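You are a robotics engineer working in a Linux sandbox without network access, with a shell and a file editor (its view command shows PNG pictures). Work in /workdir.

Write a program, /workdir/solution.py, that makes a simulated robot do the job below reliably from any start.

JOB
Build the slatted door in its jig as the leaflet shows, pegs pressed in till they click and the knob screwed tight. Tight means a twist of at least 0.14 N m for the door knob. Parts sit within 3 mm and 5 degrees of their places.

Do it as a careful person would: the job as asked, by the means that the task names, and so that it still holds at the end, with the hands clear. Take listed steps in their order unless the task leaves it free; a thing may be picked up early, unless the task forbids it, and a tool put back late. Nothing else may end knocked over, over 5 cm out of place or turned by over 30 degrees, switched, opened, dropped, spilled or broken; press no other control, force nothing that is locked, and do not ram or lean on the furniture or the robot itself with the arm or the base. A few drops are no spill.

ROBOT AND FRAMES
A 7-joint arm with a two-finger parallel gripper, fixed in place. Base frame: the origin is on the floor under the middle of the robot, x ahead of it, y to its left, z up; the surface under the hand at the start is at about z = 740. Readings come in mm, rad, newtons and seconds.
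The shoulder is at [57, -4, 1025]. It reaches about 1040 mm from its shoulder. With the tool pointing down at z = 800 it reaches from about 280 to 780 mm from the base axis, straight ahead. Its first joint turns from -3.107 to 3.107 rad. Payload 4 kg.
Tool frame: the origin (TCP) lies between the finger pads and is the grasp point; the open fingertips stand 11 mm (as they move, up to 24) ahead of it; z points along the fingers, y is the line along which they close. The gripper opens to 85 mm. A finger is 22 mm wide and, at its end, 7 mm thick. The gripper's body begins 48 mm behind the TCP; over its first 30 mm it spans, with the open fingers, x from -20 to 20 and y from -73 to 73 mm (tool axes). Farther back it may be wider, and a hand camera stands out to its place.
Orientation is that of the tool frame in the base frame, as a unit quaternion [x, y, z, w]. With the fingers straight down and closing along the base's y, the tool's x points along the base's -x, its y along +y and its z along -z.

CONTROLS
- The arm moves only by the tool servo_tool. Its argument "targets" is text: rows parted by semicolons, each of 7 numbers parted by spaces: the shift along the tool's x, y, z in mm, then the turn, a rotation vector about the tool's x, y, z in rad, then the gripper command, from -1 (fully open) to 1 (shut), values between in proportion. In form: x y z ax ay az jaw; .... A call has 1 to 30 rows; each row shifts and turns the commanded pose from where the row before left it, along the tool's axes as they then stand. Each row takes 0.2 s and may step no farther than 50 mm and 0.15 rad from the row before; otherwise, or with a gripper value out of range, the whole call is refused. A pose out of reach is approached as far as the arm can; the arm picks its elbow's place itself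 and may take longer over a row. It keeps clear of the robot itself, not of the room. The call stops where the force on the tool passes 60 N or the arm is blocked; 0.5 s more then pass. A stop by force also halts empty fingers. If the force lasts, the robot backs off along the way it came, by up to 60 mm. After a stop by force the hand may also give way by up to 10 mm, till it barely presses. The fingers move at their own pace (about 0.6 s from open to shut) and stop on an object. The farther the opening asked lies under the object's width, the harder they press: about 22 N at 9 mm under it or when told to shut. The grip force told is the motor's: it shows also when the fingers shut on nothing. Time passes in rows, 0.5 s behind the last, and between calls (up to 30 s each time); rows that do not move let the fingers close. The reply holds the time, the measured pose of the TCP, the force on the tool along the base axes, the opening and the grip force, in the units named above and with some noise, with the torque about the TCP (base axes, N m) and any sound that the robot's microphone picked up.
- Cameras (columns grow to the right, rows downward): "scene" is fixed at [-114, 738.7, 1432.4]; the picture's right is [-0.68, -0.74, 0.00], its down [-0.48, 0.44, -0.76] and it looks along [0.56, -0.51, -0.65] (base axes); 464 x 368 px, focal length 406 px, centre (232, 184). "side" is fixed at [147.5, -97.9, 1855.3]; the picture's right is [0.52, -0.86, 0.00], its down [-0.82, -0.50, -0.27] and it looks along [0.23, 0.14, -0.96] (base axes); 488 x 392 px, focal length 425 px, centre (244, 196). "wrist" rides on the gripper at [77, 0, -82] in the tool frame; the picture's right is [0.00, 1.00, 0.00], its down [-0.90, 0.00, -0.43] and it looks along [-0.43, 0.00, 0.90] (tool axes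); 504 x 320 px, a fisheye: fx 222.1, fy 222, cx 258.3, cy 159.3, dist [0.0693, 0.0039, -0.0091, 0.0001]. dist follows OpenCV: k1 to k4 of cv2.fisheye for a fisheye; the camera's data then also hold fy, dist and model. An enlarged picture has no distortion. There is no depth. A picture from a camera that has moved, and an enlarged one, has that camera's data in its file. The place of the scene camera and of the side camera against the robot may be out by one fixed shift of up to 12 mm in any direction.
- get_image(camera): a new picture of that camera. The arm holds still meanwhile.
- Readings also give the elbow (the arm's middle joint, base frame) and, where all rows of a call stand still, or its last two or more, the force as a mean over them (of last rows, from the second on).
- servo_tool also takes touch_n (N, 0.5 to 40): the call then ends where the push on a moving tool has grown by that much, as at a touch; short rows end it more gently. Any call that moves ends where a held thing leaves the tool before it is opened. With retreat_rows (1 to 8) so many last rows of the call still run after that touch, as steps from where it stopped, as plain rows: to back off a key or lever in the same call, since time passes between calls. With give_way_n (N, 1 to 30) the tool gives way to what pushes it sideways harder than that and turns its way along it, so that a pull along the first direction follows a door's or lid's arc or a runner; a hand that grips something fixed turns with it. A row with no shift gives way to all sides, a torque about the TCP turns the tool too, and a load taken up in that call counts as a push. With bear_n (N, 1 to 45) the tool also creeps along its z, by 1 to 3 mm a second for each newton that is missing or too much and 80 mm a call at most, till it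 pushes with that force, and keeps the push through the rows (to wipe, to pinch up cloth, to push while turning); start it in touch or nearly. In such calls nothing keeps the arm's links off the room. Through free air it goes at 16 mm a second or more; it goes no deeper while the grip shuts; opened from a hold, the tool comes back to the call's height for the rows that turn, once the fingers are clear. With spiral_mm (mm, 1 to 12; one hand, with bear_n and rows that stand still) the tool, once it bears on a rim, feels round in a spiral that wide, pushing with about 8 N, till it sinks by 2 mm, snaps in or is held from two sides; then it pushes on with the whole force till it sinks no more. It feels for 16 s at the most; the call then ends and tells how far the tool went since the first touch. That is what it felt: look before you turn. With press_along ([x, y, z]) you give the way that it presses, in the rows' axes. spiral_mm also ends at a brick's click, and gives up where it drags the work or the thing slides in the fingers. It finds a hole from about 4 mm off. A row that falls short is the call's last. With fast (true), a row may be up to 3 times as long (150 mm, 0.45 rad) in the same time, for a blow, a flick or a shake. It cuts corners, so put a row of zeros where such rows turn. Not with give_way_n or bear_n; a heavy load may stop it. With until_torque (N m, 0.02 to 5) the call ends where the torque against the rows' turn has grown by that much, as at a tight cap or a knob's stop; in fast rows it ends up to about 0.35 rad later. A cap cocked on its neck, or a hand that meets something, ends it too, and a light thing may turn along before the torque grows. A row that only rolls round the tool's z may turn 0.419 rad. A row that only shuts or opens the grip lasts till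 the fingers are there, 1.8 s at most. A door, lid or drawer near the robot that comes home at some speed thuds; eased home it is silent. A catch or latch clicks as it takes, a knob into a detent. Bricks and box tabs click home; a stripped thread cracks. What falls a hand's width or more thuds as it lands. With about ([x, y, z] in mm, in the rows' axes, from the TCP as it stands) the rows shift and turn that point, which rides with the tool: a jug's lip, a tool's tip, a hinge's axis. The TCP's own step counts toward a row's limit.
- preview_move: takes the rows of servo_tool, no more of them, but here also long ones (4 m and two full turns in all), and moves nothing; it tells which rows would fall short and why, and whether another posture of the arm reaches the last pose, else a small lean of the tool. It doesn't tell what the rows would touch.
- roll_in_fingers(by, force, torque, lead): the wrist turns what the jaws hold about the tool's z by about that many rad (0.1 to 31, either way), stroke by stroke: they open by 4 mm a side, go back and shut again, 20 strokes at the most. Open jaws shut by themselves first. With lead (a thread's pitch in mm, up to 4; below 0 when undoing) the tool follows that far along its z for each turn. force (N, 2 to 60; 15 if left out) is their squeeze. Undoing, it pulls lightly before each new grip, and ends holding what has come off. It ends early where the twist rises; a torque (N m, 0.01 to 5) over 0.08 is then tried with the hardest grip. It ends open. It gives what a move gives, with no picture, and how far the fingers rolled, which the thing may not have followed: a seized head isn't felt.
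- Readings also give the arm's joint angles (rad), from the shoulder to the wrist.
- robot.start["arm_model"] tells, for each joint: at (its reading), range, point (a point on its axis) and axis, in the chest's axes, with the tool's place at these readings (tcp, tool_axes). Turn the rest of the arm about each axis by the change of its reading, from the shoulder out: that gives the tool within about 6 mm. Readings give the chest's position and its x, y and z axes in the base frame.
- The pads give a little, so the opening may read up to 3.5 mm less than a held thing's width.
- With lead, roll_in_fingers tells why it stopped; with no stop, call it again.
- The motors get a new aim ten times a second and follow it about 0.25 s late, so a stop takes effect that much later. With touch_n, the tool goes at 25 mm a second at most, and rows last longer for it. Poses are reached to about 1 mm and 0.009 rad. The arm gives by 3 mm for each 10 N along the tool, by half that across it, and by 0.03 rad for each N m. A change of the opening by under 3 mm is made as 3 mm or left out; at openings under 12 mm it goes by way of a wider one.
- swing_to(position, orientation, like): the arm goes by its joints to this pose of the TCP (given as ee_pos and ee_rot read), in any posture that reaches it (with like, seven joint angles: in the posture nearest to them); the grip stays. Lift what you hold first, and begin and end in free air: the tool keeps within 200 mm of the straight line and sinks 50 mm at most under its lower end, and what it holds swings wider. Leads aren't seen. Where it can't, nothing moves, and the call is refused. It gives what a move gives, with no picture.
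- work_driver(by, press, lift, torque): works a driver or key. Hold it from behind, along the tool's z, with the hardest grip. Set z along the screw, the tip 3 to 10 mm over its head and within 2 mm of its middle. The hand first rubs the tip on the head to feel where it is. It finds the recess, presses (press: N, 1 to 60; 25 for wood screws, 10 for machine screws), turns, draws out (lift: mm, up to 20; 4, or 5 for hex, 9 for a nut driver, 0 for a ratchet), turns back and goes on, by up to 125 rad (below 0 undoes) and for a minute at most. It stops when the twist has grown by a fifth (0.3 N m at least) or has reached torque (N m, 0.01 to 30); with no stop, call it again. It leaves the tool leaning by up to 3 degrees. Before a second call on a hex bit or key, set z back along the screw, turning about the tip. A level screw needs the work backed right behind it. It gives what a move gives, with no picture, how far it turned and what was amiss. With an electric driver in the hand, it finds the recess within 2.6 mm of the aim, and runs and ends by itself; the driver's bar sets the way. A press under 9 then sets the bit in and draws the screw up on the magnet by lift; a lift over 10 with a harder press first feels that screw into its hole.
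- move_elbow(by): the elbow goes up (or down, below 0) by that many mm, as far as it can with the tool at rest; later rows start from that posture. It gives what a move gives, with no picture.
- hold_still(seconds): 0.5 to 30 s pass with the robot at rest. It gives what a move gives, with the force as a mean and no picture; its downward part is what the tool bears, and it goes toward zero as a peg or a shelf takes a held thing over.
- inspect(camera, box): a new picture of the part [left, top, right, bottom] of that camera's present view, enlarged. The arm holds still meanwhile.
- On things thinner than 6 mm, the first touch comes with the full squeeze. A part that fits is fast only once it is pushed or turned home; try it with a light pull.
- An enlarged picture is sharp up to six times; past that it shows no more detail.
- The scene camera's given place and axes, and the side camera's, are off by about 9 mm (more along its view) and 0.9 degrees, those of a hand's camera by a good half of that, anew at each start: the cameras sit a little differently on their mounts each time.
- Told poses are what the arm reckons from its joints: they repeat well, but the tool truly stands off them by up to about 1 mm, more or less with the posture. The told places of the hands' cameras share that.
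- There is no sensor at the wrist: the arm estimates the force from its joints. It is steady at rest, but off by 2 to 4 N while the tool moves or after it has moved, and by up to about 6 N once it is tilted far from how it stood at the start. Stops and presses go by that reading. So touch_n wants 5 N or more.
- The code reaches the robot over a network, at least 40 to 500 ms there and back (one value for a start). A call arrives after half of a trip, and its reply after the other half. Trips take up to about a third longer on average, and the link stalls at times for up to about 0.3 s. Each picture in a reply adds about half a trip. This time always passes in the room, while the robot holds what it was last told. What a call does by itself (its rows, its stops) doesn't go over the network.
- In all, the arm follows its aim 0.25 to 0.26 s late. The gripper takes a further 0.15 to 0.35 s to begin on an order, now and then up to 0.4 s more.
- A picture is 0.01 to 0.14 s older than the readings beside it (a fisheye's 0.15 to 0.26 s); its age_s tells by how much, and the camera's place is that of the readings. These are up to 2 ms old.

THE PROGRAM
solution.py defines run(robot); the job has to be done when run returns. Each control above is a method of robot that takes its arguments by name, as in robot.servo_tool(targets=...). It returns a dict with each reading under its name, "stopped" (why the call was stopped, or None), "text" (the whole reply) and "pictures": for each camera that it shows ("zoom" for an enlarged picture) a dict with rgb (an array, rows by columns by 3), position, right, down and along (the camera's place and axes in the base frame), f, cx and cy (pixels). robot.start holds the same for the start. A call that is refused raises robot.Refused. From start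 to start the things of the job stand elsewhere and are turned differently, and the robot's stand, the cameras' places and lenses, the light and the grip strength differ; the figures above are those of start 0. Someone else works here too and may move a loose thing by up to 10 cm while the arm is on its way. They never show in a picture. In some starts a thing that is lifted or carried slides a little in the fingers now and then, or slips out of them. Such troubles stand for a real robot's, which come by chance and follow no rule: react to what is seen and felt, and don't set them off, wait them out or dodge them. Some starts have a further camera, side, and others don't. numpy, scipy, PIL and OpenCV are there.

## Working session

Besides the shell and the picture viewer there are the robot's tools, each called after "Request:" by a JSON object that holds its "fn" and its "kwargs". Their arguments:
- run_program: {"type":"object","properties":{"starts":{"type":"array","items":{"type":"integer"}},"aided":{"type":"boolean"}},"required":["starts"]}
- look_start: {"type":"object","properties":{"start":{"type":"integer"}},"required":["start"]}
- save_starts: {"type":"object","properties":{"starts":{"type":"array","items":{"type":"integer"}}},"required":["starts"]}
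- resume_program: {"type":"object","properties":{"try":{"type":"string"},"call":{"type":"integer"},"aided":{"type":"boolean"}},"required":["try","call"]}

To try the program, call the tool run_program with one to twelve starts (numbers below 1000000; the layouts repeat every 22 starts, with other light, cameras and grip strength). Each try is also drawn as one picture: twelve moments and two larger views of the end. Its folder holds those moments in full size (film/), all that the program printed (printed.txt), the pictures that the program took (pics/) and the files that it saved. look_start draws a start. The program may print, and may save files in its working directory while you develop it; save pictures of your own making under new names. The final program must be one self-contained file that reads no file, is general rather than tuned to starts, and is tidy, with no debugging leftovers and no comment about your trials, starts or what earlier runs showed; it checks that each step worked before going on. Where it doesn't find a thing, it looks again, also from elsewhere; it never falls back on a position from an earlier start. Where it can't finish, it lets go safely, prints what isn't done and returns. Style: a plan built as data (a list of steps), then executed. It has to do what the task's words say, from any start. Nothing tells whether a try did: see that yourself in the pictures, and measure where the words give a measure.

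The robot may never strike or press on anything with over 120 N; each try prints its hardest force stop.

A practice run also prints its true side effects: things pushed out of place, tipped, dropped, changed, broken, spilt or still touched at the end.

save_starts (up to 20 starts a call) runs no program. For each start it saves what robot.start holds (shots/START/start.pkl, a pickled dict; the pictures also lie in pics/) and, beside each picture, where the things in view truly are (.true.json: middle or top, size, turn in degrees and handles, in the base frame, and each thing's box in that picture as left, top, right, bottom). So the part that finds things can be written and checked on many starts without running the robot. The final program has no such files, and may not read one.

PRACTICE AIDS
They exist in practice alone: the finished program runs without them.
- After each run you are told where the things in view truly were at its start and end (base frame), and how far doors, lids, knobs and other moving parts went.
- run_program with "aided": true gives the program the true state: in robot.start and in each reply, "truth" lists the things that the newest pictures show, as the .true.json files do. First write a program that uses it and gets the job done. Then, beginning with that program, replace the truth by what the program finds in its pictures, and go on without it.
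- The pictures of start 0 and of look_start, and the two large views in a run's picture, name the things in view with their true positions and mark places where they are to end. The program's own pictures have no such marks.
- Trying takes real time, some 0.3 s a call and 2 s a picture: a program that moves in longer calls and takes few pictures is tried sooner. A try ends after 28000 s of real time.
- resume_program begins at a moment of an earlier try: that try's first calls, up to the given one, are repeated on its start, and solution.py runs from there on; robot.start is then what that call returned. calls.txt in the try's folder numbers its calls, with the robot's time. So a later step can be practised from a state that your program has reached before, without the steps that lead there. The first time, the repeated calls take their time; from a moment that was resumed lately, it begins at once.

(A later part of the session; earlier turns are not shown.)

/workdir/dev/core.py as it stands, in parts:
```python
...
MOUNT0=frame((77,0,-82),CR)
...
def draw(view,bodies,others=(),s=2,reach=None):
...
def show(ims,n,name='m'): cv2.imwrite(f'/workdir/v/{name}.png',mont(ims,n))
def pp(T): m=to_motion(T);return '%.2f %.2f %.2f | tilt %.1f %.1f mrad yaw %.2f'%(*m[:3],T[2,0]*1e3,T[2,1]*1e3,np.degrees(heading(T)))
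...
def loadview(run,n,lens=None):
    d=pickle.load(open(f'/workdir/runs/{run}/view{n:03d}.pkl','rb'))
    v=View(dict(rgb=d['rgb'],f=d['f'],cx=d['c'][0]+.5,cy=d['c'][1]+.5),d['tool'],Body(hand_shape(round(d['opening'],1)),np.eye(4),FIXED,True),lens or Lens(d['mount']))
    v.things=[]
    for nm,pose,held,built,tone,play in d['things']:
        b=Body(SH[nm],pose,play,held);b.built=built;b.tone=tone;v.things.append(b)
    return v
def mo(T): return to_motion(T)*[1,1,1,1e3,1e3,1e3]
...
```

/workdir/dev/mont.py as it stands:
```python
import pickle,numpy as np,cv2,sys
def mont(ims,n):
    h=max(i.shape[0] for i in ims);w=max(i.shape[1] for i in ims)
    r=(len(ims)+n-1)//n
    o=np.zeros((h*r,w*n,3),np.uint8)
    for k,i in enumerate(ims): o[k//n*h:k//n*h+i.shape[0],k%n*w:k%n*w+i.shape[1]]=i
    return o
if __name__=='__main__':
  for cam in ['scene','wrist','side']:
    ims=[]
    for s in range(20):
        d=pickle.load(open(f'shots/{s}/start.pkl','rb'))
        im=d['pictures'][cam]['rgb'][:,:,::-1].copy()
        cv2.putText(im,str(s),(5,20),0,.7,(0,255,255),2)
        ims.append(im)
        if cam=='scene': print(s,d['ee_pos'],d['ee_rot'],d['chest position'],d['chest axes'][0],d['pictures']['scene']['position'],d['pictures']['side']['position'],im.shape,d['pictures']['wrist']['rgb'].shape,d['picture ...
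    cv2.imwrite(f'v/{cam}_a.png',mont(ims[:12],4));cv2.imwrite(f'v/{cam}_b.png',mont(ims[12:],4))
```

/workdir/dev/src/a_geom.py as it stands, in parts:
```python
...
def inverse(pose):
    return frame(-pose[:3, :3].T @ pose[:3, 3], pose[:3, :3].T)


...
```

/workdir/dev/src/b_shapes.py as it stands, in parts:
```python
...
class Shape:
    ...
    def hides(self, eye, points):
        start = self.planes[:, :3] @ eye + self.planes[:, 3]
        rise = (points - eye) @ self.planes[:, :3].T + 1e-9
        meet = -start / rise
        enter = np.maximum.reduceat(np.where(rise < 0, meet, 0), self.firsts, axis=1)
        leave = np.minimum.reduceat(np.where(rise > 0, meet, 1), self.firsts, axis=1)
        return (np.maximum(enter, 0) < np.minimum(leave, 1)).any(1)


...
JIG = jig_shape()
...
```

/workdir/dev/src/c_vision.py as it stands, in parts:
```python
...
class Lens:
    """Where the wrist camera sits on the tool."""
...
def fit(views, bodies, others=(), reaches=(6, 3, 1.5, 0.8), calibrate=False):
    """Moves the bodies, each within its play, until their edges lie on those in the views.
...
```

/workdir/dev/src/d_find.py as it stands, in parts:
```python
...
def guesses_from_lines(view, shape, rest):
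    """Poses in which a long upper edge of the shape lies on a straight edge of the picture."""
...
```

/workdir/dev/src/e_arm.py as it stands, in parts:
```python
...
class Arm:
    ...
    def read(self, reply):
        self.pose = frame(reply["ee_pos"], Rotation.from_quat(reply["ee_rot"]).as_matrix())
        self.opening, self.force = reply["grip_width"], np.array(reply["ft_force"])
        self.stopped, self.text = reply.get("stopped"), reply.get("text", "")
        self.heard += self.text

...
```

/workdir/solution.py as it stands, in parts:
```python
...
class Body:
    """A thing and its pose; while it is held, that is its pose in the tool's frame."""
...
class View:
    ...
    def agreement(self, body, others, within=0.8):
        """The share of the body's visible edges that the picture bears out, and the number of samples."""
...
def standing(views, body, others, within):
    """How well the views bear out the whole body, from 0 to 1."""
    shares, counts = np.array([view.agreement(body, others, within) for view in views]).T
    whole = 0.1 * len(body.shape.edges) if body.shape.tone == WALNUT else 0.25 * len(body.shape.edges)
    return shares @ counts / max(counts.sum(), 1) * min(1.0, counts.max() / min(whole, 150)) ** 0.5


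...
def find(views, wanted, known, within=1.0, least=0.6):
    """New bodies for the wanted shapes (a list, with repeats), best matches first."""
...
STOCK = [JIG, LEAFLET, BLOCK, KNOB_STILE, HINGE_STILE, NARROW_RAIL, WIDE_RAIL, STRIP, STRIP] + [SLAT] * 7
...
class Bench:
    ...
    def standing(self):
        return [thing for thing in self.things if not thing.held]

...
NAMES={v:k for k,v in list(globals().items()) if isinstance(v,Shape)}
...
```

```bash
cd /workdir; cat dev/src/g_job.py; cat dev/debug_tail.py dev/t_run.py dev/core.py dev/u8.py dev/build.sh
```

```text
# ---------------------------------------------------------------- grips

# width: between the pads; low and bite: where their lowest corner goes, in the height over the part's foot, and
# how much of them touches; offsets: along the part; rise: the way in to the seat; shorts: where it may be let go.
Handling = namedtuple("Handling", "width low bite offsets rise shorts")
HANDLING = {
    KNOB_STILE: Handling(44, 15, 15, (-2, -20, 18), 32, (0,)),
    HINGE_STILE: Handling(44, 15, 15, (-2, -20, 18), 32, (0,)),
    NARROW_RAIL: Handling(40, 15, 15, (0, -22, 22), 48, (0,)),
    WIDE_RAIL: Handling(50, 15, 15, (0, -22, 22), 48, (0,)),
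    PEG: Handling(18, 1.8, 12, (0,), 42, (8, 11, 14)),
    SLAT: Handling(6, 17, 11, (0, -15, 15), 54, (2, 6, 10, 14, 18, 21)),
    STRIP: Handling(24, 2, 8, (0, -22, 22, -40, 40), 28, (0,)),
    KNOB: Handling(32, 15, 9, (0,), 28, (0,)),
}
Choice = namedtuple("Choice", "merit tool spare seat short")


def pinch(point, yaw, lean, width, bite):
    """The tool's pose that has the pads' lowest corner at the point's level and their touching part over it."""
    axes = (turn(z=yaw) @ turn(y=lean) @ DOWN)[:3, :3]
    pad = box(np.linspace(-11, 11, 12), (0,), tip_length(width) - np.arange(36)) @ axes.T
    lowest = pad[:, 2].min()
    touching = pad[pad[:, 2] < lowest + bite].mean(0)
    return frame(point - np.r_[touching[:2], lowest], axes)


def grips(body):
    """Tool poses that take the body from where it lies, each with a cost."""
    how = HANDLING[body.shape]
    along = body.pose[:3, 2 if body.shape is PEG else 0]
    yaws = np.arctan2(along[1], along[0]) + np.arange(0, 2 * np.pi, np.pi / (6 if body.shape is KNOB else 1))
    level = carry(body.pose, body.shape.corners)[:, 2].min() + how.low
    for yaw, offset, lean in product(yaws, how.offsets, np.arange(-6, 7) * 0.16):
        point = np.r_[(body.pose[:3, 3] + offset * along)[:2], level]
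        tool = pinch(point, yaw, lean, how.width, how.bite)
        if body.shape is PEG:
            cost = 4 * abs(np.arccos(-tool[:3, 2] @ along) - 0.65)
        else:
            cost = 4 * abs(lean) + abs(offset) / 25
        yield tool, cost


def raised(pose, by):
    return shift(z=by) @ pose


def backed(seat, by):
    return seat @ shift(z=by)


# ---------------------------------------------------------------- the job

LOOK_HEIGHT = 55.0
RELEASE = 4.0


class Builder:
    """Carries out the steps of the plan."""

    def __init__(self, robot):
        self.robot, self.arm = robot, Arm(robot)
        self.bench = Bench(robot, self.arm)

    # -- where the parts belong; each seat's z is the way by which its part comes in

    def built(self, shape):
        return self.bench.all(shape, built=True)[0]

    def across(self, x, y, z):
        """The pose midway between a point of the knob stile and its mirror in the hinge stile, x toward the latter."""
        near, far = carry(self.built(KNOB_STILE).pose, (x, y, z)), carry(self.built(HINGE_STILE).pose, (x, -y, z))
        return flat(*(near + far) / 2, np.arctan2(*(far - near)[1::-1]))

    def stile_seats(self, side):
        return [self.bench.jig.pose @ shift(y=side * (STILE_Y + 0.3))]

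    def rail_seats(self, x):
        return [self.across(x, 0, 0) @ turn(z=yaw) for yaw in (0, np.pi)]

    def peg_seats(self, rail, side):
        holes = carry(self.built(rail).pose, [(x, 0, THICKNESS + 4) for x in (-STILE_Y, STILE_Y)])
        hole = max(holes, key=lambda point: side * point @ self.bench.jig.pose[:3, 1])
        return [flat(*hole, yaw) for yaw in np.arange(12) * np.pi / 6]

    def slat_seats(self, k):
        seat = self.across(MIDDLE_X + k * SLAT_PITCH, 14, SLAT_Z) @ turn(x=np.pi / 2 - SLANT)
        return [seat, seat @ turn(z=np.pi)]

    def strip_seats(self, stile, side):
        return [self.built(stile).pose @ flat(MIDDLE_X, -side * PIN_Y, THICKNESS, yaw) for yaw in (0, np.pi)]

    def knob_seats(self):
        return [self.built(KNOB_STILE).pose @ flat(MIDDLE_X, STUD_Y, THICKNESS, yaw) for yaw in np.arange(12) * np.pi / 6]

    # -- taking a part

    def choose(self, body, seats, near=None):
        """The best grip on the body with which it can also be put on one of the seats, or None."""
        how, things = HANDLING[body.shape], self.bench.standing
        others = [thing for thing in things if thing is not body]
        picks = []
        for tool, cost in grips(body):
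            way = [raised(tool, height) for height in (0, 10, 25, LOOK_HEIGHT)]
            ease = min(leeway(way[0]), leeway(way[-1]))
            if ease > 0:
                gap, spare = max((min(clearance(way, how.width + 2 * spare, others, enough=5), spare,
                                      5 * clearance(way[:1], how.width + 2 * spare, [body], enough=5)), spare) for spare in (4, 7))
                if gap > 0.7:
                    loyal = 2 * (near is not None and apart(near, tool)[0] < 12 and apart(near, tool)[1] < 0.12)
                    picks.append((min(gap, 3) + spare / 10 + 5 * min(ease, 0.3) - cost + loyal, tool, spare))
        best = None
        for merit, tool, spare in sorted(picks, key=lambda pick: -pick[0]):
            if best and merit + 4.5 <= best.merit:
                break
            hold = inverse(body.pose) @ tool
            for index, seat in enumerate(seats):
                placing = self.placing(body, hold, seat, others)
                if placing and (best is None or merit + placing[0] > best.merit):
                    best = Choice(merit + placing[0], tool, spare, index, placing[1])
        return best

    def placing(self, body, hold, seat, others):
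        """The merit (4.5 at most) of putting the body on the seat with the tool at hold in its frame, and where to let go."""
        how = HANDLING[body.shape]
        ease = min(leeway(backed(seat, by) @ hold) for by in (how.shorts[0], how.rise))
        if ease <= 0 or (body.shape is KNOB and hold[2, 2] > -0.999):
            return None
        for number, short in enumerate(how.shorts):
            way = [backed(seat, by) @ hold for by in (short, short + 8, how.rise)]
            gap = min(clearance(way, how.width + 2 * RELEASE, others, enough=4), clearance(way[:1], how.width, others, enough=4))
            if gap > 1.0:
                return min(gap, 3) / 2 + 7.5 * min(ease, 0.4) - 0.3 * number, short
        return None

    def spot(self, body):
        """Looks at a loose part from near; tells whether it lies about where it was."""
        bench = self.bench
        view = bench.close_up(body.centre, 2 * body.shape.radius + 70)
        trial = Body(body.shape, body.pose, LOOSE)
        others = [thing for thing in bench.things if thing is not body]
        fit([view], [trial], others, (5, 2.5, 1.2, 0.7))
        share, count = view.agreement(trial, others)
        log("spot", NAMES[body.shape], view.n, "%.2f/%d" % (share, count), mo(inverse(body.pose) @ trial.pose))
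        if share < 0.6:
            return False
        body.pose, bench.drift = trial.pose, view.told @ inverse(view.tool)
        return True

    def take(self, shape, seats):
        """Picks up a part of that shape so that it can go on one of the seats; returns the choice made."""
        bench, arm, how = self.bench, self.arm, HANDLING[shape]
        options = [(self.choose(body, seats), body) for body in sorted(bench.all(shape, built=False), key=lambda b: np.hypot(*b.centre[:2]))[:4 if shape is PEG else 1]]
        options = [option for option in options if option[0]]
        if not options:
            raise Trouble("no grip")
        choice, body = max(options, key=lambda option: option[0].merit)
        arm.set_jaw(max(60, how.width + 20))
        for _ in range(3):
            hover = raised(choice.tool, LOOK_HEIGHT)
            bench.travel(hover)
            if not self.spot(body):
                raise Trouble("the part is not where it was")
            choice = self.choose(body, seats, choice.tool)
            if choice is None:
                raise Trouble("no grip")
            gap, angle = apart(raised(choice.tool, LOOK_HEIGHT), hover)
            if gap < 20 and angle < 0.2:
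                break
        log("choice", "%.1f" % choice.merit, choice[2:], "stance", stance(choice.tool), "q", posture(choice.tool))
        tool = bench.drift @ choice.tool
        arm.set_jaw(how.width + 2 * choice.spare)
        arm.move(straight(arm.aim, raised(tool, how.bite + 12), 14) + [raised(tool, how.bite + 12)] * 2)
        if not arm.feel(tool, 5, 10):
            raise Trouble("the fingers met something")
        arm.grip(0)
        log("gripped", arm.opening, "err", mo(inverse(tool) @ arm.pose), arm.force)
        if abs(arm.opening + 1.2 - how.width) > 3:
            raise Trouble("the fingers did not close on the part")
        body.pose, body.held, body.width = inverse(choice.tool) @ body.pose, True, how.width
        bench.load = body
        arm.line(raised(arm.aim, LOOK_HEIGHT), 12)
        return choice

    # -- putting it in

    def door_parts(self):
        parts = [thing for thing in self.bench.things if thing.built and thing.shape in (KNOB_STILE, HINGE_STILE, NARROW_RAIL, WIDE_RAIL)]
        return parts + [self.bench.jig] * (len(parts) < 4)

    def bring(self, seats, choice):
        """Carries the part to its seat and measures both there; returns the seat as the arm reckons it."""
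        bench, body = self.bench, self.bench.load
        how = HANDLING[body.shape]
        bench.travel(backed(seats()[choice.seat], how.rise) @ inverse(body.pose))
        view = bench.picture()
        before = [p.pose for p in self.door_parts()]
        bench.refine(view, self.door_parts())
        log("door", view.n, "drift", mo(inverse(view.tool) @ view.told), *["%s %.2f/%d %s" % (NAMES[p.shape][:4], *view.agreement(p, bench.things), mo(inverse(b) @ p.pose)[1:18]) for p, b in zip(self.door_parts(), before)])
        if body.shape.tone == WALNUT:
            body.tone = DARK
            view = bench.close_up(carry(self.arm.pose, body.centre), 70)
        before = body.pose
        body.play = (1.0, 0.4, 0.7, 0.004, 0.01, 0.004)
        fit([view], [body], bench.things, (3, 1.5, 0.8))
        log("held", view.n, "%.2f/%d" % view.agreement(body, bench.things), carry(body.pose, (0, 0, 0)) - before[:3, 3], mo(body.pose @ inverse(before))[-20:])
        return bench.drift @ seats()[choice.seat]

    def let_go(self, seat, by):
        """Opens the fingers and draws them back along the seat's way; the part is taken to stay where it is."""
        bench, arm, body = self.bench, self.arm, self.bench.load
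        arm.grip(body.width + 2 * RELEASE)
        body.pose, body.held, bench.load = inverse(bench.drift) @ arm.pose @ body.pose, False, None
        arm.line(frame(by * seat[:3, 2]) @ arm.aim, 12)

    def short_of(self, seat):
        """How far the held part is from its seat, along its way in."""
        return (inverse(seat) @ self.arm.pose @ self.bench.load.pose)[2, 3]

    def check(self, body, seat):
        """Measures a part that was let go; returns how far its corners lie off the seat."""
        bench = self.bench
        self.arm.grip(WIDE_OPEN if body.shape is not SLAT else 40)
        view = bench.picture()
        bench.refine(view, self.door_parts())
        body.play = FREE
        fit([view], [body, *self.door_parts()], bench.things, (4, 2, 1, 0.6))
        log("check", view.n, "%.2f/%d" % view.agreement(body, bench.things), mo(inverse(seat()) @ body.pose))
        body.built, body.play = True, SEATED

    def press(self, point, way, force, yaws=None):
        """Presses with the shut fingertips on a point, against the way; returns how far short of it they stopped."""
        bench, arm = self.bench, self.arm
        options = []
        for yaw, lean in product(np.arange(8) * np.pi / 4, (0,)):
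            tool = frame(point + tip_length(0) * UP, (turn(z=yaw) @ DOWN)[:3, :3])
            high = [raised(tool, by) for by in (3, 15, 40)]
            options.append((min(leeway(tool), 0.5) + min(clearance(high, 0, [t for t in bench.standing if t.shape is not PEG]), 10) / 10 - 0.2 * apart(tool, arm.aim)[1], tool))
        tool = max(options, key=lambda option: option[0])[1]
        arm.set_jaw(0)
        bench.travel(raised(tool, 35))
        view = bench.picture()
        bench.refine(view, self.door_parts())
        tool = bench.drift @ tool
        arm.feel(raised(tool, -0.3 * force - 2), 2.0, force)
        log("press", view.n, arm.force, (arm.pose - tool)[:3, 3], arm.stopped, arm.text[-200:])
        arm.line(raised(tool, 35), 12)

    def lay(self, shape, seats):
        choice = self.take(shape, seats())
        seat, arm, body = self.bring(seats, choice), self.arm, self.bench.load
        hold = inverse(body.pose)
        arm.line(backed(seat, 20) @ hold, 8)
        arm.feel(backed(seat, -4) @ hold, 2.0, 8)
        log("down", "%.2f" % self.short_of(seat), arm.force, mo(inverse(seat) @ arm.pose @ body.pose), arm.stopped)
        self.let_go(seat, 45)
        self.check(body, lambda: seats()[choice.seat])
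        return body

    def lay_stile(self, shape, side):
        self.lay(shape, lambda: self.stile_seats(side))

    def lay_rail(self, shape, x):
        self.lay(shape, lambda: self.rail_seats(x))

    def lay_strip(self, stile, side):
        strip = self.lay(STRIP, lambda: self.strip_seats(stile, side))
        for x in (-PIN_X, PIN_X):
            self.press(carry(self.strip_seats(stile, side)[0], (x, 0, 10)), UP, 30)

    def drive_peg(self, rail, side):
        def seats():
            return self.peg_seats(rail, side)

        choice = self.take(PEG, seats())
        seat, arm, body = self.bring(seats, choice), self.arm, self.bench.load
        hold = inverse(body.pose)
        arm.line(backed(seat, 29) @ hold, 8)
        arm.feel(backed(seat, choice.short) @ hold, 2.0, 8)
        log("down", "%.2f" % self.short_of(seat), arm.force, mo(inverse(seat) @ arm.pose @ body.pose), arm.stopped)
        self.let_go(seat, 35)
        self.press(carry(seats()[0], (0, 0, 7.8)), UP, 35)
        body.pose = seats()[0]
        self.check(body, lambda: seats()[0])

    def slide_slat(self, k):
        def seats():
            return self.slat_seats(k)

        choice = self.take(SLAT, seats())
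        seat, arm, body = self.bring(seats, choice), self.arm, self.bench.load
        ramp = -np.sign(seat[2, 1])
        way = [seat @ shift(x, ramp * y, short - 14) @ turn(y=pitch) @ shift(z=14) @ inverse(body.pose) for short, x, y, pitch in
               ((42, -1.2, 0.5, 0.05), (33.5, -1.2, 0.5, 0.05), (31, 0.9, 0.5, 0.05), (24, 0.9, 0.5, 0.01), (21.5, 0, 0.2, 0), (choice.short, 0, 0, 0))]
        arm.line(way[0], 6)
        arm.follow([pose for a, b in zip(way, way[1:]) for pose in straight(a, b, 1.6)], touch_n=10)
        log("down", "%.2f" % self.short_of(seat), arm.force, mo(inverse(seat) @ arm.pose @ body.pose), arm.stopped)
        self.let_go(seat, 45)
        body.pose = seats()[choice.seat]
        self.check(body, lambda: seats()[choice.seat])

    def screw_knob(self):
        choice = self.take(KNOB, self.knob_seats())
        seat, arm, body = self.bring(self.knob_seats, choice), self.arm, self.bench.load
        hold = inverse(body.pose)
        arm.line(backed(seat, 15) @ hold, 8)
        arm.feel(backed(seat, 2) @ hold, 1.5, 6)
        log("down", "%.2f" % self.short_of(seat), arm.force, mo(inverse(seat) @ arm.pose @ body.pose), arm.stopped)
        for _ in range(4):
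            arm.read(self.robot.roll_in_fingers(by=31, lead=1, torque=0.25))
            log("roll", "%.2f" % self.short_of(seat), arm.text)
            if "twist" in arm.text:
                break
        arm.aim = arm.pose
        self.let_go(seat, 45)
        self.check(body, lambda: self.knob_seats()[choice.seat])


Step = namedtuple("Step", "name action details")
PLAN = [
    Step("the knob stile", Builder.lay_stile, (KNOB_STILE, -1)),
    Step("the hinge stile", Builder.lay_stile, (HINGE_STILE, 1)),
    Step("the narrow rail", Builder.lay_rail, (NARROW_RAIL, NARROW_X)),
    Step("the wide rail", Builder.lay_rail, (WIDE_RAIL, WIDE_X)),
    *[Step(f"peg {n}", Builder.drive_peg, corner) for n, corner in enumerate(product((NARROW_RAIL, WIDE_RAIL), (-1, 1)), 1)],
    *[Step(f"slat {k + 4}", Builder.slide_slat, (k,)) for k in range(-3, 4)],
    Step("the hinge side's cover strip", Builder.lay_strip, (HINGE_STILE, 1)),
    Step("the knob side's cover strip", Builder.lay_strip, (KNOB_STILE, -1)),
    Step("the knob", Builder.screw_knob, ()),
]


# ======== development only ========
import pickle as _pk, time as _tm, sys as _sys
np.set_printoptions(precision=2, suppress=True, linewidth=220)
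_T0=_tm.time()
NAMES={v:k for k,v in list(globals().items()) if isinstance(v,Shape)}
def pp(T): return '%.2f %.2f %.2f t %.1f %.1f y %.2f'%(*T[:3,3],T[2,0]*1e3,T[2,1]*1e3,np.degrees(heading(T)))
def mo(T): return str(to_motion(T)*[1,1,1,1e3,1e3,1e3])
_NP=[0]
_pic=Bench.picture
def _picture(self,region=NEAR_BOX):
    v=_pic(self,region);v.n=_NP[0];_NP[0]+=1
    _pk.dump(dict(rgb=v.rgb.astype(np.uint8),f=v.focal,c=v.centre,tool=v.told,mount=self.lens.mount,opening=self.load.width if self.load else self.arm.opening,
        things=[(NAMES[t.shape],t.pose,t.held,t.built,t.tone,t.play) for t in self.things]),open('view%03d.pkl'%v.n,'wb'))
    return v
Bench.picture=_picture
_rd=Arm.read
_CALLS=[0]
def _read(self,reply):
    _rd(self,reply);self.t=reply.get('t')
    if self.stopped or 'sound' in self.text.lower() or 'heard' in self.text.lower() or globals().get('LOUD'): print('   [%s]'%self.t,self.text.replace('\n',' | ')[:700])
Arm.read=_read
def log(*a): print('  ',*a)
class _Count:
    def __init__(s,r): s._r=r;s.start=r.start;s.Refused=r.Refused;s.n=0
    def __getattr__(s,k):
        f=getattr(s._r,k)
        def g(**kw):
            s.n+=1;return f(**kw)
        return g
def _save(b,name):
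    _pk.dump(dict(mount=b.bench.lens.mount,told=b.bench.told_mount,fish={k:v for k,v in b.bench.fisheye.items()},jaw=b.arm.jaw,aim=b.arm.aim,things=[(NAMES[t.shape],t.pose,t.held,t.built,t.tone,t.play) for t in b.bench.things]),open(name,'wb'))
def _restore(robot,path):
    d=_pk.load(open(path,'rb'));b=Builder.__new__(Builder);b.robot=robot;b.arm=Arm(robot);b.arm.jaw=d['jaw'];b.arm.aim=d['aim']
    n=Bench.__new__(Bench);n.robot=robot;n.arm=b.arm;n.load=None;n.fisheye=d['fish'];n.told_mount=d['told'];n.lens=Lens(d['mount']);n.drift=np.eye(4);n.things=[]
    for nm,pose,held,built,tone,play in d['things']:
        t=Body(globals()[nm],pose,play,held);t.built=built;t.tone=tone;n.things.append(t)
    b.bench=n;return b
FIRST,LAST,STATE=0,6,None
def run(robot):
    cv2.setNumThreads(1)
    robot=_Count(robot)
    if STATE: b=_restore(robot,STATE)
    else:
        b=Builder(robot);b.bench.survey();print('survey',len(b.bench.things),pp(b.bench.jig.pose))
    for i,step in list(enumerate(PLAN))[FIRST:LAST]:
        _save(b,'state%02d.pkl'%i)
        print('STEP',i,step.name,'call',robot.n,'t',b.arm.t,'real %.0f'%(_tm.time()-_T0))
        step.action(b,*step.details)
    _save(b,'state%02d.pkl'%LAST);print('END call',robot.n,'t',b.arm.t,'real %.0f'%(_tm.time()-_T0))
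import glob,pickle,json,sys,time
for _f in sorted(glob.glob('/workdir/dev/src/[a-z]_*.py')): exec(compile(open(_f).read(),_f,'exec'))
sys.path.insert(0,'/workdir/dev')
from mont import mont
np.set_printoptions(precision=2,suppress=True,linewidth=200)
CR=Rotation.from_matrix(np.array([[0,1,0],[-.903,0,-.4297],[-.4297,0,.903]]).T).as_matrix()
MOUNT0=frame((77,0,-82),CR)
def oldviews(run,lens):
    o=[]
    for p in pickle.load(open(f'/workdir/runs/{run}/pics.pkl','rb')):
        if 'dist' in p: continue
        R=Rotation.from_matrix(np.array([p['right'],p['down'],p['along']]).T).as_matrix()@CR.T
        o.append(View(p,frame(p['T'][:3,3],R),Body(hand_shape(p['grip']),np.eye(4),(1e-3,)*3+(1e-5,)*3,True),lens))
    return o
def draw(view,bodies,others=(),s=2,reach=None):
    im=cv2.resize(view.rgb[:,:,::-1].astype(np.uint8),None,fx=s,fy=s,interpolation=cv2.INTER_CUBIC)
    for b in bodies:
        sm=view.visible(b,[*bodies,*others])
        if not len(sm.points): continue
        px=(view.pixels(carry(b.at(view.tool),sm.points))+.5)*s-.5
        off,cl=view.match(b,sm,reach or 1.2);sc=view.edges(b.at(view.tool),sm)[3]
        for p,o,c,k in zip(px,off,cl,sc):
            col=(255,255,0) if c>.25 and abs(o)<max(.4,.8/k) else (0,255,255) if c>.25 else (255,0,255)
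            cv2.circle(im,tuple(int(x) for x in np.round(p*16)),12,col,-1,cv2.LINE_AA,4)
    return im
def show(ims,n,name='m'): cv2.imwrite(f'/workdir/v/{name}.png',mont(ims,n))
def pp(T): m=to_motion(T);return '%.2f %.2f %.2f | tilt %.1f %.1f mrad yaw %.2f'%(*m[:3],T[2,0]*1e3,T[2,1]*1e3,np.degrees(heading(T)))
NAMES={v:k for k,v in list(globals().items()) if isinstance(v,Shape)}
SH={v:k for k,v in NAMES.items()}
def loadview(run,n,lens=None):
    d=pickle.load(open(f'/workdir/runs/{run}/view{n:03d}.pkl','rb'))
    v=View(dict(rgb=d['rgb'],f=d['f'],cx=d['c'][0]+.5,cy=d['c'][1]+.5),d['tool'],Body(hand_shape(round(d['opening'],1)),np.eye(4),FIXED,True),lens or Lens(d['mount']))
    v.things=[]
    for nm,pose,held,built,tone,play in d['things']:
        b=Body(SH[nm],pose,play,held);b.built=built;b.tone=tone;v.things.append(b)
    return v
def mo(T): return to_motion(T)*[1,1,1,1e3,1e3,1e3]
cv2.setNumThreads(1)
# offline: plan all grips on a saved layout
exec(open('/workdir/dev/core.py').read())
def offline(things):
    b=Builder.__new__(Builder);n=Bench.__new__(Bench);n.things=things;n.load=None;b.bench=n;return b
if __name__=='__main__':
  for run in sys.argv[1:]:
    B=loadview(run,8).things;b=offline(B);print(run)
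    def do(shape,seats):
        t=time.time()
        for body in b.bench.all(shape,False):
            c=b.choose(body,seats)
            if c: break
        if c is None: print('  ',NAMES[shape],'NONE',stance(frame(body.centre,DOWN[:3,:3]))[:2]);body.pose=seats[0]
        else:
            put=backed(seats[c.seat],c.short)@inverse(body.pose)@c.tool
            print('  ',NAMES[shape],'%.1f'%c.merit,c[2:],stance(c.tool),stance(put)[3:],'%.1fs'%(time.time()-t));body.pose=seats[c.seat]
        body.built=True
    do(KNOB_STILE,b.stile_seats(-1));do(HINGE_STILE,b.stile_seats(1));do(NARROW_RAIL,b.rail_seats(NARROW_X));do(WIDE_RAIL,b.rail_seats(WIDE_X))
    for r,s in product((NARROW_RAIL,WIDE_RAIL),(-1,1)): do(PEG,b.peg_seats(r,s))
    for k in range(-3,4): do(SLAT,b.slat_seats(k))
    do(STRIP,b.strip_seats(HINGE_STILE,1));do(STRIP,b.strip_seats(KNOB_STILE,-1));do(KNOB,b.knob_seats())
#!/bin/sh
# build.sh [extra files appended]
cd /workdir && cat dev/src/[a-z]_*.py "$@" > solution.py && python3 -m py_compile solution.py && wc -l solution.py
```

```bash
cd /workdir; cat runs/010_start0/printed.txt | tail -20; ls runs/010_start0; cat > dev/w1.py <<'E'
exec(open('/workdir/dev/core.py').read())
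lens=Lens(MOUNT0)
views=[loadview('010_start0',n,None) for n in range(6)]
lens=views[0].lens
for v in views: v.lens=lens;v.hand=views[0].hand
fit(views,[views[0].hand],reaches=(12,8,4,2,1),calibrate=True)
print(mo(inverse(MOUNT0)@lens.mount))
for v in views:
    g=guesses_from_lines(v,JIG,JIG.rest);print(len(g),[pp(p) for p in g[:2]])
show([draw(v,[v.hand],s=1) for v in views],3)
E
python3 dev/w1.py
```

```text
Traceback (most recent call last):
  File "solution.py", line 1196, in run
    b=Builder(robot);b.bench.survey();print('survey',len(b.bench.things),pp(b.bench.jig.pose))
                     ~~~~~~~~~~~~~~^^
  File "solution.py", line 785, in survey
    raise Trouble("the jig is not to be seen")
<run_path>.Trouble: the jig is not to be seen
calls.txt
film
film.png
pics
printed.txt
solution.py
view000.pkl
view001.pkl
view002.pkl
view003.pkl
view004.pkl
view005.pkl
[-0.5  -1.22 -0.47  0.    0.72 -1.31]
0 []
6 ['429.59 44.94 750.00 | tilt 0.0 0.0 mrad yaw -90.65', '429.62 47.41 750.00 | tilt 0.0 0.0 mrad yaw 89.35']
6 ['432.84 46.44 750.00 | tilt 0.0 0.0 mrad yaw -90.54', '432.85 47.80 750.00 | tilt 0.0 0.0 mrad yaw 89.46']
6 ['434.87 44.00 750.00 | tilt 0.0 0.0 mrad yaw -90.47', '434.88 44.83 750.00 | tilt 0.0 0.0 mrad yaw 89.53']
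6 ['434.64 40.24 750.00 | tilt 0.0 0.0 mrad yaw 89.63', '434.63 38.86 750.00 | tilt 0.0 0.0 mrad yaw -90.37']
0 []
```

```bash
cd /workdir; cat >> dev/w1.py <<'E'
for i,v in enumerate(views):
    for p in guesses_from_lines(v,JIG,JIG.rest)[:2]:
        b=Body(JIG,p);fit([v],[b],[],(4,));a=v.agreement(b,[],1.5*2.5);fit(views,[b],[],(7.5,3.75))
        print(i,a,standing(views,b,[],2.5),pp(b.pose))
t=time.time();f=find(views,STOCK,[],2.5);print(time.time()-t)
for b in f: print(NAMES[b.shape],'%.2f'%b.score,pp(b.pose))
E
python3 dev/w1.py; diff <(sed -n 1,800p runs/009_start1/solution.py) <(sed -n 1,800p runs/010_start1/solution.py) | head -80
```

```text
[-0.5  -1.22 -0.47  0.    0.72 -1.31]
0 []
6 ['429.59 44.94 750.00 | tilt 0.0 0.0 mrad yaw -90.65', '429.62 47.41 750.00 | tilt 0.0 0.0 mrad yaw 89.35']
6 ['432.84 46.44 750.00 | tilt 0.0 0.0 mrad yaw -90.54', '432.85 47.80 750.00 | tilt 0.0 0.0 mrad yaw 89.46']
6 ['434.87 44.00 750.00 | tilt 0.0 0.0 mrad yaw -90.47', '434.88 44.83 750.00 | tilt 0.0 0.0 mrad yaw 89.53']
6 ['434.64 40.24 750.00 | tilt 0.0 0.0 mrad yaw 89.63', '434.63 38.86 750.00 | tilt 0.0 0.0 mrad yaw -90.37']
0 []
1 (0.0, 0) 0.0 429.59 44.94 750.00 | tilt 0.0 0.0 mrad yaw -90.65
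1 (0.0, 0) 0.0 429.62 47.41 750.00 | tilt 0.0 0.0 mrad yaw 89.35
2 (0.0, 0) 0.0 432.84 46.44 750.00 | tilt 0.0 0.0 mrad yaw -90.54
2 (0.0, 0) 0.0 432.85 47.80 750.00 | tilt 0.0 0.0 mrad yaw 89.46
3 (0.0, 0) 0.0 434.87 44.00 750.00 | tilt 0.0 0.0 mrad yaw -90.47
3 (0.0, 0) 0.0 434.88 44.83 750.00 | tilt 0.0 0.0 mrad yaw 89.53
4 (0.0, 0) 0.0 434.64 40.24 750.00 | tilt 0.0 0.0 mrad yaw 89.63
4 (0.0, 0) 0.0 434.63 38.86 750.00 | tilt 0.0 0.0 mrad yaw -90.37
22.137348175048828
168c168
< JIG_FLOOR, FENCE, RACK_FLOOR = 10.0, 12.0, 8.0
---
> JIG_FLOOR, FENCE, RACK_FLOOR = 10.0, 11.2, 8.0
220c220,222
<     return Shape(facings, links + palm + [wrist, CAMERA_HOUSING], tone=DARK, spacing=1.5)
---
>     fittings = [carry(shift(83, 0, -94) @ turn(y=-0.44), box(*[(-19, 19)] * 3)), box((35, 80), (-14, 14), (-98, -138)),
>                 box((35, 84), (-52, 52), (-138, -188)), box((-62, -35), (-26, 26), (-112, -160))]
>     return Shape(facings, links + palm + [wrist] + fittings, tone=DARK, spacing=1.5)
237c239
< RACK = Shape([box((-122, 122), (-38, 38), (0, 18))], tone=BROWN)
---
> RACK = Shape([box((-122, 122), (-41, 41), (0, 18))], tone=BROWN)
240d241
< CAMERA_HOUSING = box((40, 108), (-30, 30), (-92, -130))
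248c249
<         self.play, self.held, self.built = play, held, False
---
>         self.play, self.held, self.built, self.width = play, held, False, None
800d800
<         def redness(y):
```

```bash
cd /workdir; python3 - <<'E'
p='dev/src/b_shapes.py';s=open(p).read()
s=s.replace("return (np.maximum(enter, 0) < np.minimum(leave, 1)).any(1)","return ((enter > 0) & (enter < np.minimum(leave, 1))).any(1)")
open(p,'w').write(s)
E
python3 dev/w1.py | tail -18; dev/build.sh dev/debug_tail.py dev/t_run.py
```

```text
4 (np.float64(0.8640849104929231), 179) 0.9705535844293564 431.78 44.83 750.39 | tilt 0.4 -0.8 mrad yaw 90.06
29.249022006988525
STRIP 1.00 333.69 -231.66 740.06 | tilt -0.0 -0.0 mrad yaw -85.91
BLOCK 0.99 561.93 459.73 739.72 | tilt 0.7 -0.2 mrad yaw -89.97
WIDE_RAIL 0.99 372.31 534.57 740.29 | tilt -0.9 0.0 mrad yaw 152.16
SLAT 0.99 630.08 -239.37 762.02 | tilt 0.3 0.0 mrad yaw -179.02
STRIP 0.99 405.47 -255.42 740.02 | tilt -0.1 -0.0 mrad yaw -84.24
NARROW_RAIL 0.98 357.51 412.45 740.19 | tilt 0.6 -0.4 mrad yaw -0.78
SLAT 0.98 629.04 -169.12 762.06 | tilt -0.2 0.0 mrad yaw 1.05
SLAT 0.97 629.66 -204.22 762.11 | tilt -0.4 0.0 mrad yaw 1.01
SLAT 0.97 630.61 -274.07 761.91 | tilt -0.2 -0.1 mrad yaw 1.00
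JIG 0.97 431.78 44.83 750.31 | tilt 0.3 -0.7 mrad yaw 90.06
SLAT 0.97 631.80 -344.32 761.95 | tilt 0.0 -0.1 mrad yaw 1.01
LEAFLET 0.96 596.79 119.81 741.53 | tilt 2.2 -1.4 mrad yaw -88.44
SLAT 0.96 631.46 -309.10 761.95 | tilt -0.1 -0.1 mrad yaw 0.94
HINGE_STILE 0.94 408.10 336.26 740.05 | tilt 0.7 -0.2 mrad yaw -2.44
SLAT 0.90 628.41 -134.31 762.09 | tilt -0.3 0.0 mrad yaw 1.03
KNOB_STILE 0.90 428.41 264.63 740.27 | tilt 1.0 -0.5 mrad yaw -2.69
1201 solution.py
```

Request:
{"fn": "run_program", "kwargs": {"starts": [0,1]}}

```text
start 0: the program crashed; ended at 211 s after 90 calls; force stops 0; side effects: none; picture: runs/011_start0/film.png
truly, at the start (base frame, mm): knob stile middle [430.0, 265.0, 761.0], turned -3.0 degrees; hinge stile middle [410.0, 340.0, 760.0], turned -2.0 degrees; narrow door rail middle [359.0, 413.0, 755.0], turned -91.0 degrees; wide door rail middle [374.0, 535.0, 755.0], turned -118.0 degrees; door slat middle [630.0, -135.0, 762.0], turned -92.0 degrees; door slat middle [630.0, -170.0, 762.0], turned -92.0 degrees; door slat middle [631.0, -205.0, 762.0], turned -89.0 degrees; door slat middle [632.0, -240.0, 762.0], turned -89.0 degrees; door slat middle [632.0, -275.0, 762.0], turned -89.0 degrees; door slat middle [633.0, -310.0, 762.0], turned -89.0 degrees; door slat middle [633.0, -345.0, 762.0], turned -90.0 degrees; cover strip middle [335.0, -232.0, 745.0], turned -86.0 degrees; cover strip middle [407.0, -256.0, 745.0], turned -84.0 degrees; walnut peg middle [706.0, 504.0, 747.0], turned 60.0 degrees; walnut peg middle [683.0, 550.0, 747.0], turned -8.0 degrees; walnut peg middle [648.0, 373.0, 747.0], turned -135.0 degrees
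truly, at the end (base frame, mm): knob stile middle [346.0, 45.0, 773.0], turned -90.0 degrees; hinge stile middle [523.0, 45.0, 771.0], turned -90.0 degrees; narrow door rail middle [433.0, 166.0, 767.0], turned 90.0 degrees; wide door rail middle [433.0, -71.0, 767.0], turned 90.0 degrees; door slat middle [630.0, -135.0, 762.0], turned -92.0 degrees; door slat middle [630.0, -170.0, 762.0], turned -92.0 degrees; door slat middle [631.0, -205.0, 762.0], turned -89.0 degrees; door slat middle [632.0, -240.0, 762.0], turned -89.0 degrees; door slat middle [632.0, -275.0, 762.0], turned -89.0 degrees; door slat middle [633.0, -310.0, 762.0], turned -89.0 degrees; door slat middle [633.0, -345.0, 762.0], turned -90.0 degrees; cover strip middle [335.0, -232.0, 745.0], turned -86.0 degrees; cover strip middle [407.0, -256.0, 745.0], turned -84.0 degrees; walnut peg middle [346.0, 166.0, 774.0], turned 11.0 degrees; walnut peg middle [683.0, 550.0, 747.0], turned -8.0 degrees; walnut peg middle [648.0, 373.0, 747.0], turned -135.0 degrees
on: [-0.0, -0.0, 1024.8] | chest axes: [[1.0, 0.0, 0.0], [0.0, 1.0, 0.0], [0.0, 0.0, 1.0]] | stopped in row 13: the force on the tool changed by as much as was asked; the commanded pose now lies on the row's line, as far along as the tool got
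   down 0.53 [ 0.3 -0.7  1.3] [-0.88 -0.13  0.53  0.31  0.24  1.63] stopped in row 13: the force on the tool changed by as much as was asked; the commanded pose now lies on the row's line, as far along as the tool got
   check 17 0.92/219 [-0.73  0.23 -0.03  0.5  -6.56 -1.5 ]
STEP 4 peg 1 call 71 t 172.6 real 209
   spot PEG 18 0.94/84 [  0.19   0.31  -0.98 -11.05  -0.02  -1.94]
   choice 11.0 (7, 0, 11) stance [802.72   0.67 768.    -0.3   -0.56   2.65] q [ 0.81  1.16  0.    1.01  0.73  0.55 -1.18]
   gripped 17.6 err [ 0.4   0.32 -0.67 -2.54 -0.97  3.03] [ 1.2 -2.   1.5]
   door 19 drift [-0.18  0.4  -0.02 -0.99 -1.06  0.23] WIDE 0.00/0 0. 0. 0. 0. 0. 0. NARR 0.84/112  0.12 -0.53 -0.04 HING 0.00/0 0. 0. 0. 0. 0. 0. KNOB 0.83/203  1.07 -0.04  0.05
   held 20 0.70/68 [0.11 0.21 0.5 ] 1 -0.07 -1.32  0.06]
   down 11.64 [1.3 3.4 6.4] [ 0.25  0.5  11.64  5.24 -2.67 -0.13] None
   [207.1] t: 207.1 | ee_pos: [345.8, 165.6, 816.0] | ee_rot: [1.0, 0.002, 0.0, -0.003] | ft_force: [-3.7, -2.4, 30.8] | moment: [-0.1, 0.37, 0.06] | grip_width: 0.0 | gripper_force: 11.5 | joint angles: [0.764, 0.459, 0.326, 2.217, -0.309, 0.504, -0.192] | elbow: [200.0, 126.0, 1401.0] | joints allow a turn about the tool's z of: [3.84, -4.887] | chest position: [-0.4, -0.2, 1024.8] | chest axes: [[1.0, 0.0, 0.0004], [0.0, 1.0, 0.0002], [-0.0004, -0.0002, 1.0]] | heard: snap
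   press 21 [-3.7 -2.4 30.8] [ 0.23  0.06 -1.91] None  126.0, 1401.0]
joints allow a turn about the tool's z of: [3.84, -4.887]
chest position: [-0.4, -0.2, 1024.8]
chest axes: [[1.0, 0.0, 0.0004], [0.0, 1.0, 0.0002], [-0.0004, -0.0002, 1.0]]
heard: snap
   check 22 1.00/32 [-0.66  0.36 -0.97 -2.25  4.17  2.18]
STEP 5 peg 2 call 90 t 210.7 real 258
Traceback (most recent call last):
  File "solution.py", line 1200, in run
    step.action(b,*step.details)
    ~~~~~~~~~~~^^^^^^^^^^^^^^^^^
  File "solution.py", line 1095, in drive_peg
    choice = self.take(PEG, seats())
  File "solution.py", line 976, in take
    raise Trouble("no grip")
<run_path>.Trouble: no grip

start 1: the program ran to its end; ended at 245 s after 108 calls; force stops 0; side effects: none; picture: runs/011_start1/film.png
truly, at the start (base frame, mm): knob stile middle [437.0, 93.0, 760.0], turned 178.0 degrees; hinge stile middle [411.0, 203.0, 760.0], turned 0.0 degrees; narrow door rail middle [362.0, 292.0, 755.0], turned -102.0 degrees; wide door rail middle [381.0, 409.0, 755.0], turned -79.0 degrees; door slat middle [497.0, -341.0, 762.0], turned -141.0 degrees; door slat middle [505.0, -375.0, 762.0], turned -141.0 degrees; door slat middle [512.0, -409.0, 762.0], turned -138.0 degrees; door slat middle [520.0, -444.0, 762.0], turned -138.0 degrees; door slat middle [528.0, -478.0, 762.0], turned -138.0 degrees; door slat middle [536.0, -512.0, 762.0], turned -138.0 degrees; door slat middle [543.0, -546.0, 762.0], turned -140.0 degrees; cover strip middle [360.0, -400.0, 745.0], turned -110.0 degrees; cover strip middle [260.0, -349.0, 745.0], turned 73.0 degrees; walnut peg middle [594.0, 186.0, 747.0], turned 136.0 degrees; walnut peg middle [593.0, 221.0, 747.0], turned 135.0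 degrees; walnut peg middle [652.0, 389.0, 747.0], turned 157.0 degrees
truly, at the end (base frame, mm): knob stile middle [346.0, -105.0, 773.0], turned -90.0 degrees; hinge stile middle [523.0, -105.0, 771.0], turned -90.0 degrees; narrow door rail middle [433.0, 14.0, 775.0], turned -90.0 degrees; wide door rail middle [433.0, -221.0, 767.0], turned -90.0 degrees; door slat middle [497.0, -341.0, 762.0], turned -141.0 degrees; door slat middle [505.0, -375.0, 762.0], turned -141.0 degrees; door slat middle [512.0, -409.0, 762.0], turned -138.0 degrees; door slat middle [520.0, -444.0, 762.0], turned -138.0 degrees; door slat middle [528.0, -478.0, 762.0], turned -138.0 degrees; door slat middle [536.0, -512.0, 762.0], turned -138.0 degrees; door slat middle [543.0, -546.0, 762.0], turned -140.0 degrees; cover strip middle [360.0, -400.0, 745.0], turned -110.0 degrees; cover strip middle [260.0, -349.0, 745.0], turned 73.0 degrees; walnut peg middle [594.0, 186.0, 747.0], turned 136.0 degrees; walnut peg middle [593.0, 221.0, 747.0], turned 135.0 degrees; walnut peg middle [331.0, 101.0, 748.0], turned -1.0 degrees
-4.363] | chest position: [0.0, 0.1, 1024.7] | chest axes: [[1.0, 0.0, 0.0], [0.0, 1.0, 0.0], [0.0, 0.0, 1.0]] | stopped in row 7: the force on the tool changed by as much as was asked; the commanded pose now lies on the row's line, as far along as the tool got
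   down 20.90 [0.7 0.3 2.3] [-0.    0.3  20.9  -2.76 -2.85  3.02] stopped in row 7: the force on the tool changed by as much as was asked; the commanded pose now lies on the row's line, as far along as the tool got
   press 21 [ 0.  -0.4  0.3] [  0.07   0.31 -13.83] None 473, -0.503]
elbow: [225.2, -59.1, 1408.0]
joints allow a turn about the tool's z of: [4.363, -4.538]
chest position: [0.0, 0.1, 1024.7]
chest axes: [[1.0, 0.0, 0.0], [0.0, 1.0, 0.0], [0.0, 0.0, 1.0]]
   check 22 0.12/36 [-0.61 -2.24 -0.19 -1.1   0.21  0.26]
STEP 5 peg 2 call 89 t 206.7 real 246
   spot PEG 23 0.78/84 [ 0.2  -0.87 -0.51 15.91 -0.04  2.79]
   choice 10.3 (7, 3, 11) stance [418.98   0.33 768.66   0.47  -0.09   4.53] q [-0.01  0.76  0.    1.97 -0.82  0.67  2.44]
   gripped 17.6 err [-0.04 -0.35 -0.12  1.41  1.13  1.65] [-0.6 -1.2  1.7]
   door 24 drift [ 0.4   0.13 -0.35  0.54 -2.73 -0.88] WIDE 0.62/64 -0.01  0.27  0.03 HING 0.50/108  0.33  0.09  0.03 KNOB 0.57/193  0.4   0.07  0.05 NARR 0.34/143  0.    1.71 -0.13
   held 25 0.97/61 [ 0.65 -0.31 -0.43] 3  0.42  1.28 -0.47]
   [228.8] t: 228.8 | ee_pos: [521.3, 33.9, 830.5] | ee_rot: [0.633, 0.633, -0.317, 0.313] | ft_force: [-0.8, 2.2, -1.0] | moment: [-0.32, 0.13, 0.33] | grip_width: 17.6 | gripper_force: 35.0 | joint angles: [0.258, 1.045, -0.513, 1.492, 1.07, 1.621, 0.374] | elbow: [411.9, 86.1, 1239.1] | joints allow a turn about the tool's z of: [5.061, -2.793] | chest position: [0.0, 0.1, 1024.7] | chest axes: [[1.0, 0.0, 0.0], [0.0, 1.0, 0.0], [0.0, 0.0, 1.0]] | stopped in row 8: the force on the tool changed by as much as was asked; the commanded pose now lies on the row's line, as far along as the tool got
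   down 20.40 [-0.8  2.2 -1. ] [ 0.16  0.35 20.4   4.68  3.17 -2.69] stopped in row 8: the force on the tool changed by as much as was asked; the commanded pose now lies on the row's line, as far along as the tool got
   press 26 [-0.7  0.6  0.3] [  1.16   0.92 -13.3 ] None 942, 0.855]
elbow: [330.0, -153.0, 1308.9]
joints allow a turn about the tool's z of: [5.585, -2.443]
chest position: [0.0, 0.1, 1024.7]
chest axes: [[1.0, 0.0, 0.0], [0.0, 1.0, 0.0], [0.0, 0.0, 1.0]]
   check 27 0.04/36 [ 3.86 -1.65  0.03 -0.13 -1.82  0.4 ]
END call 108 t 244.6 real 288
```

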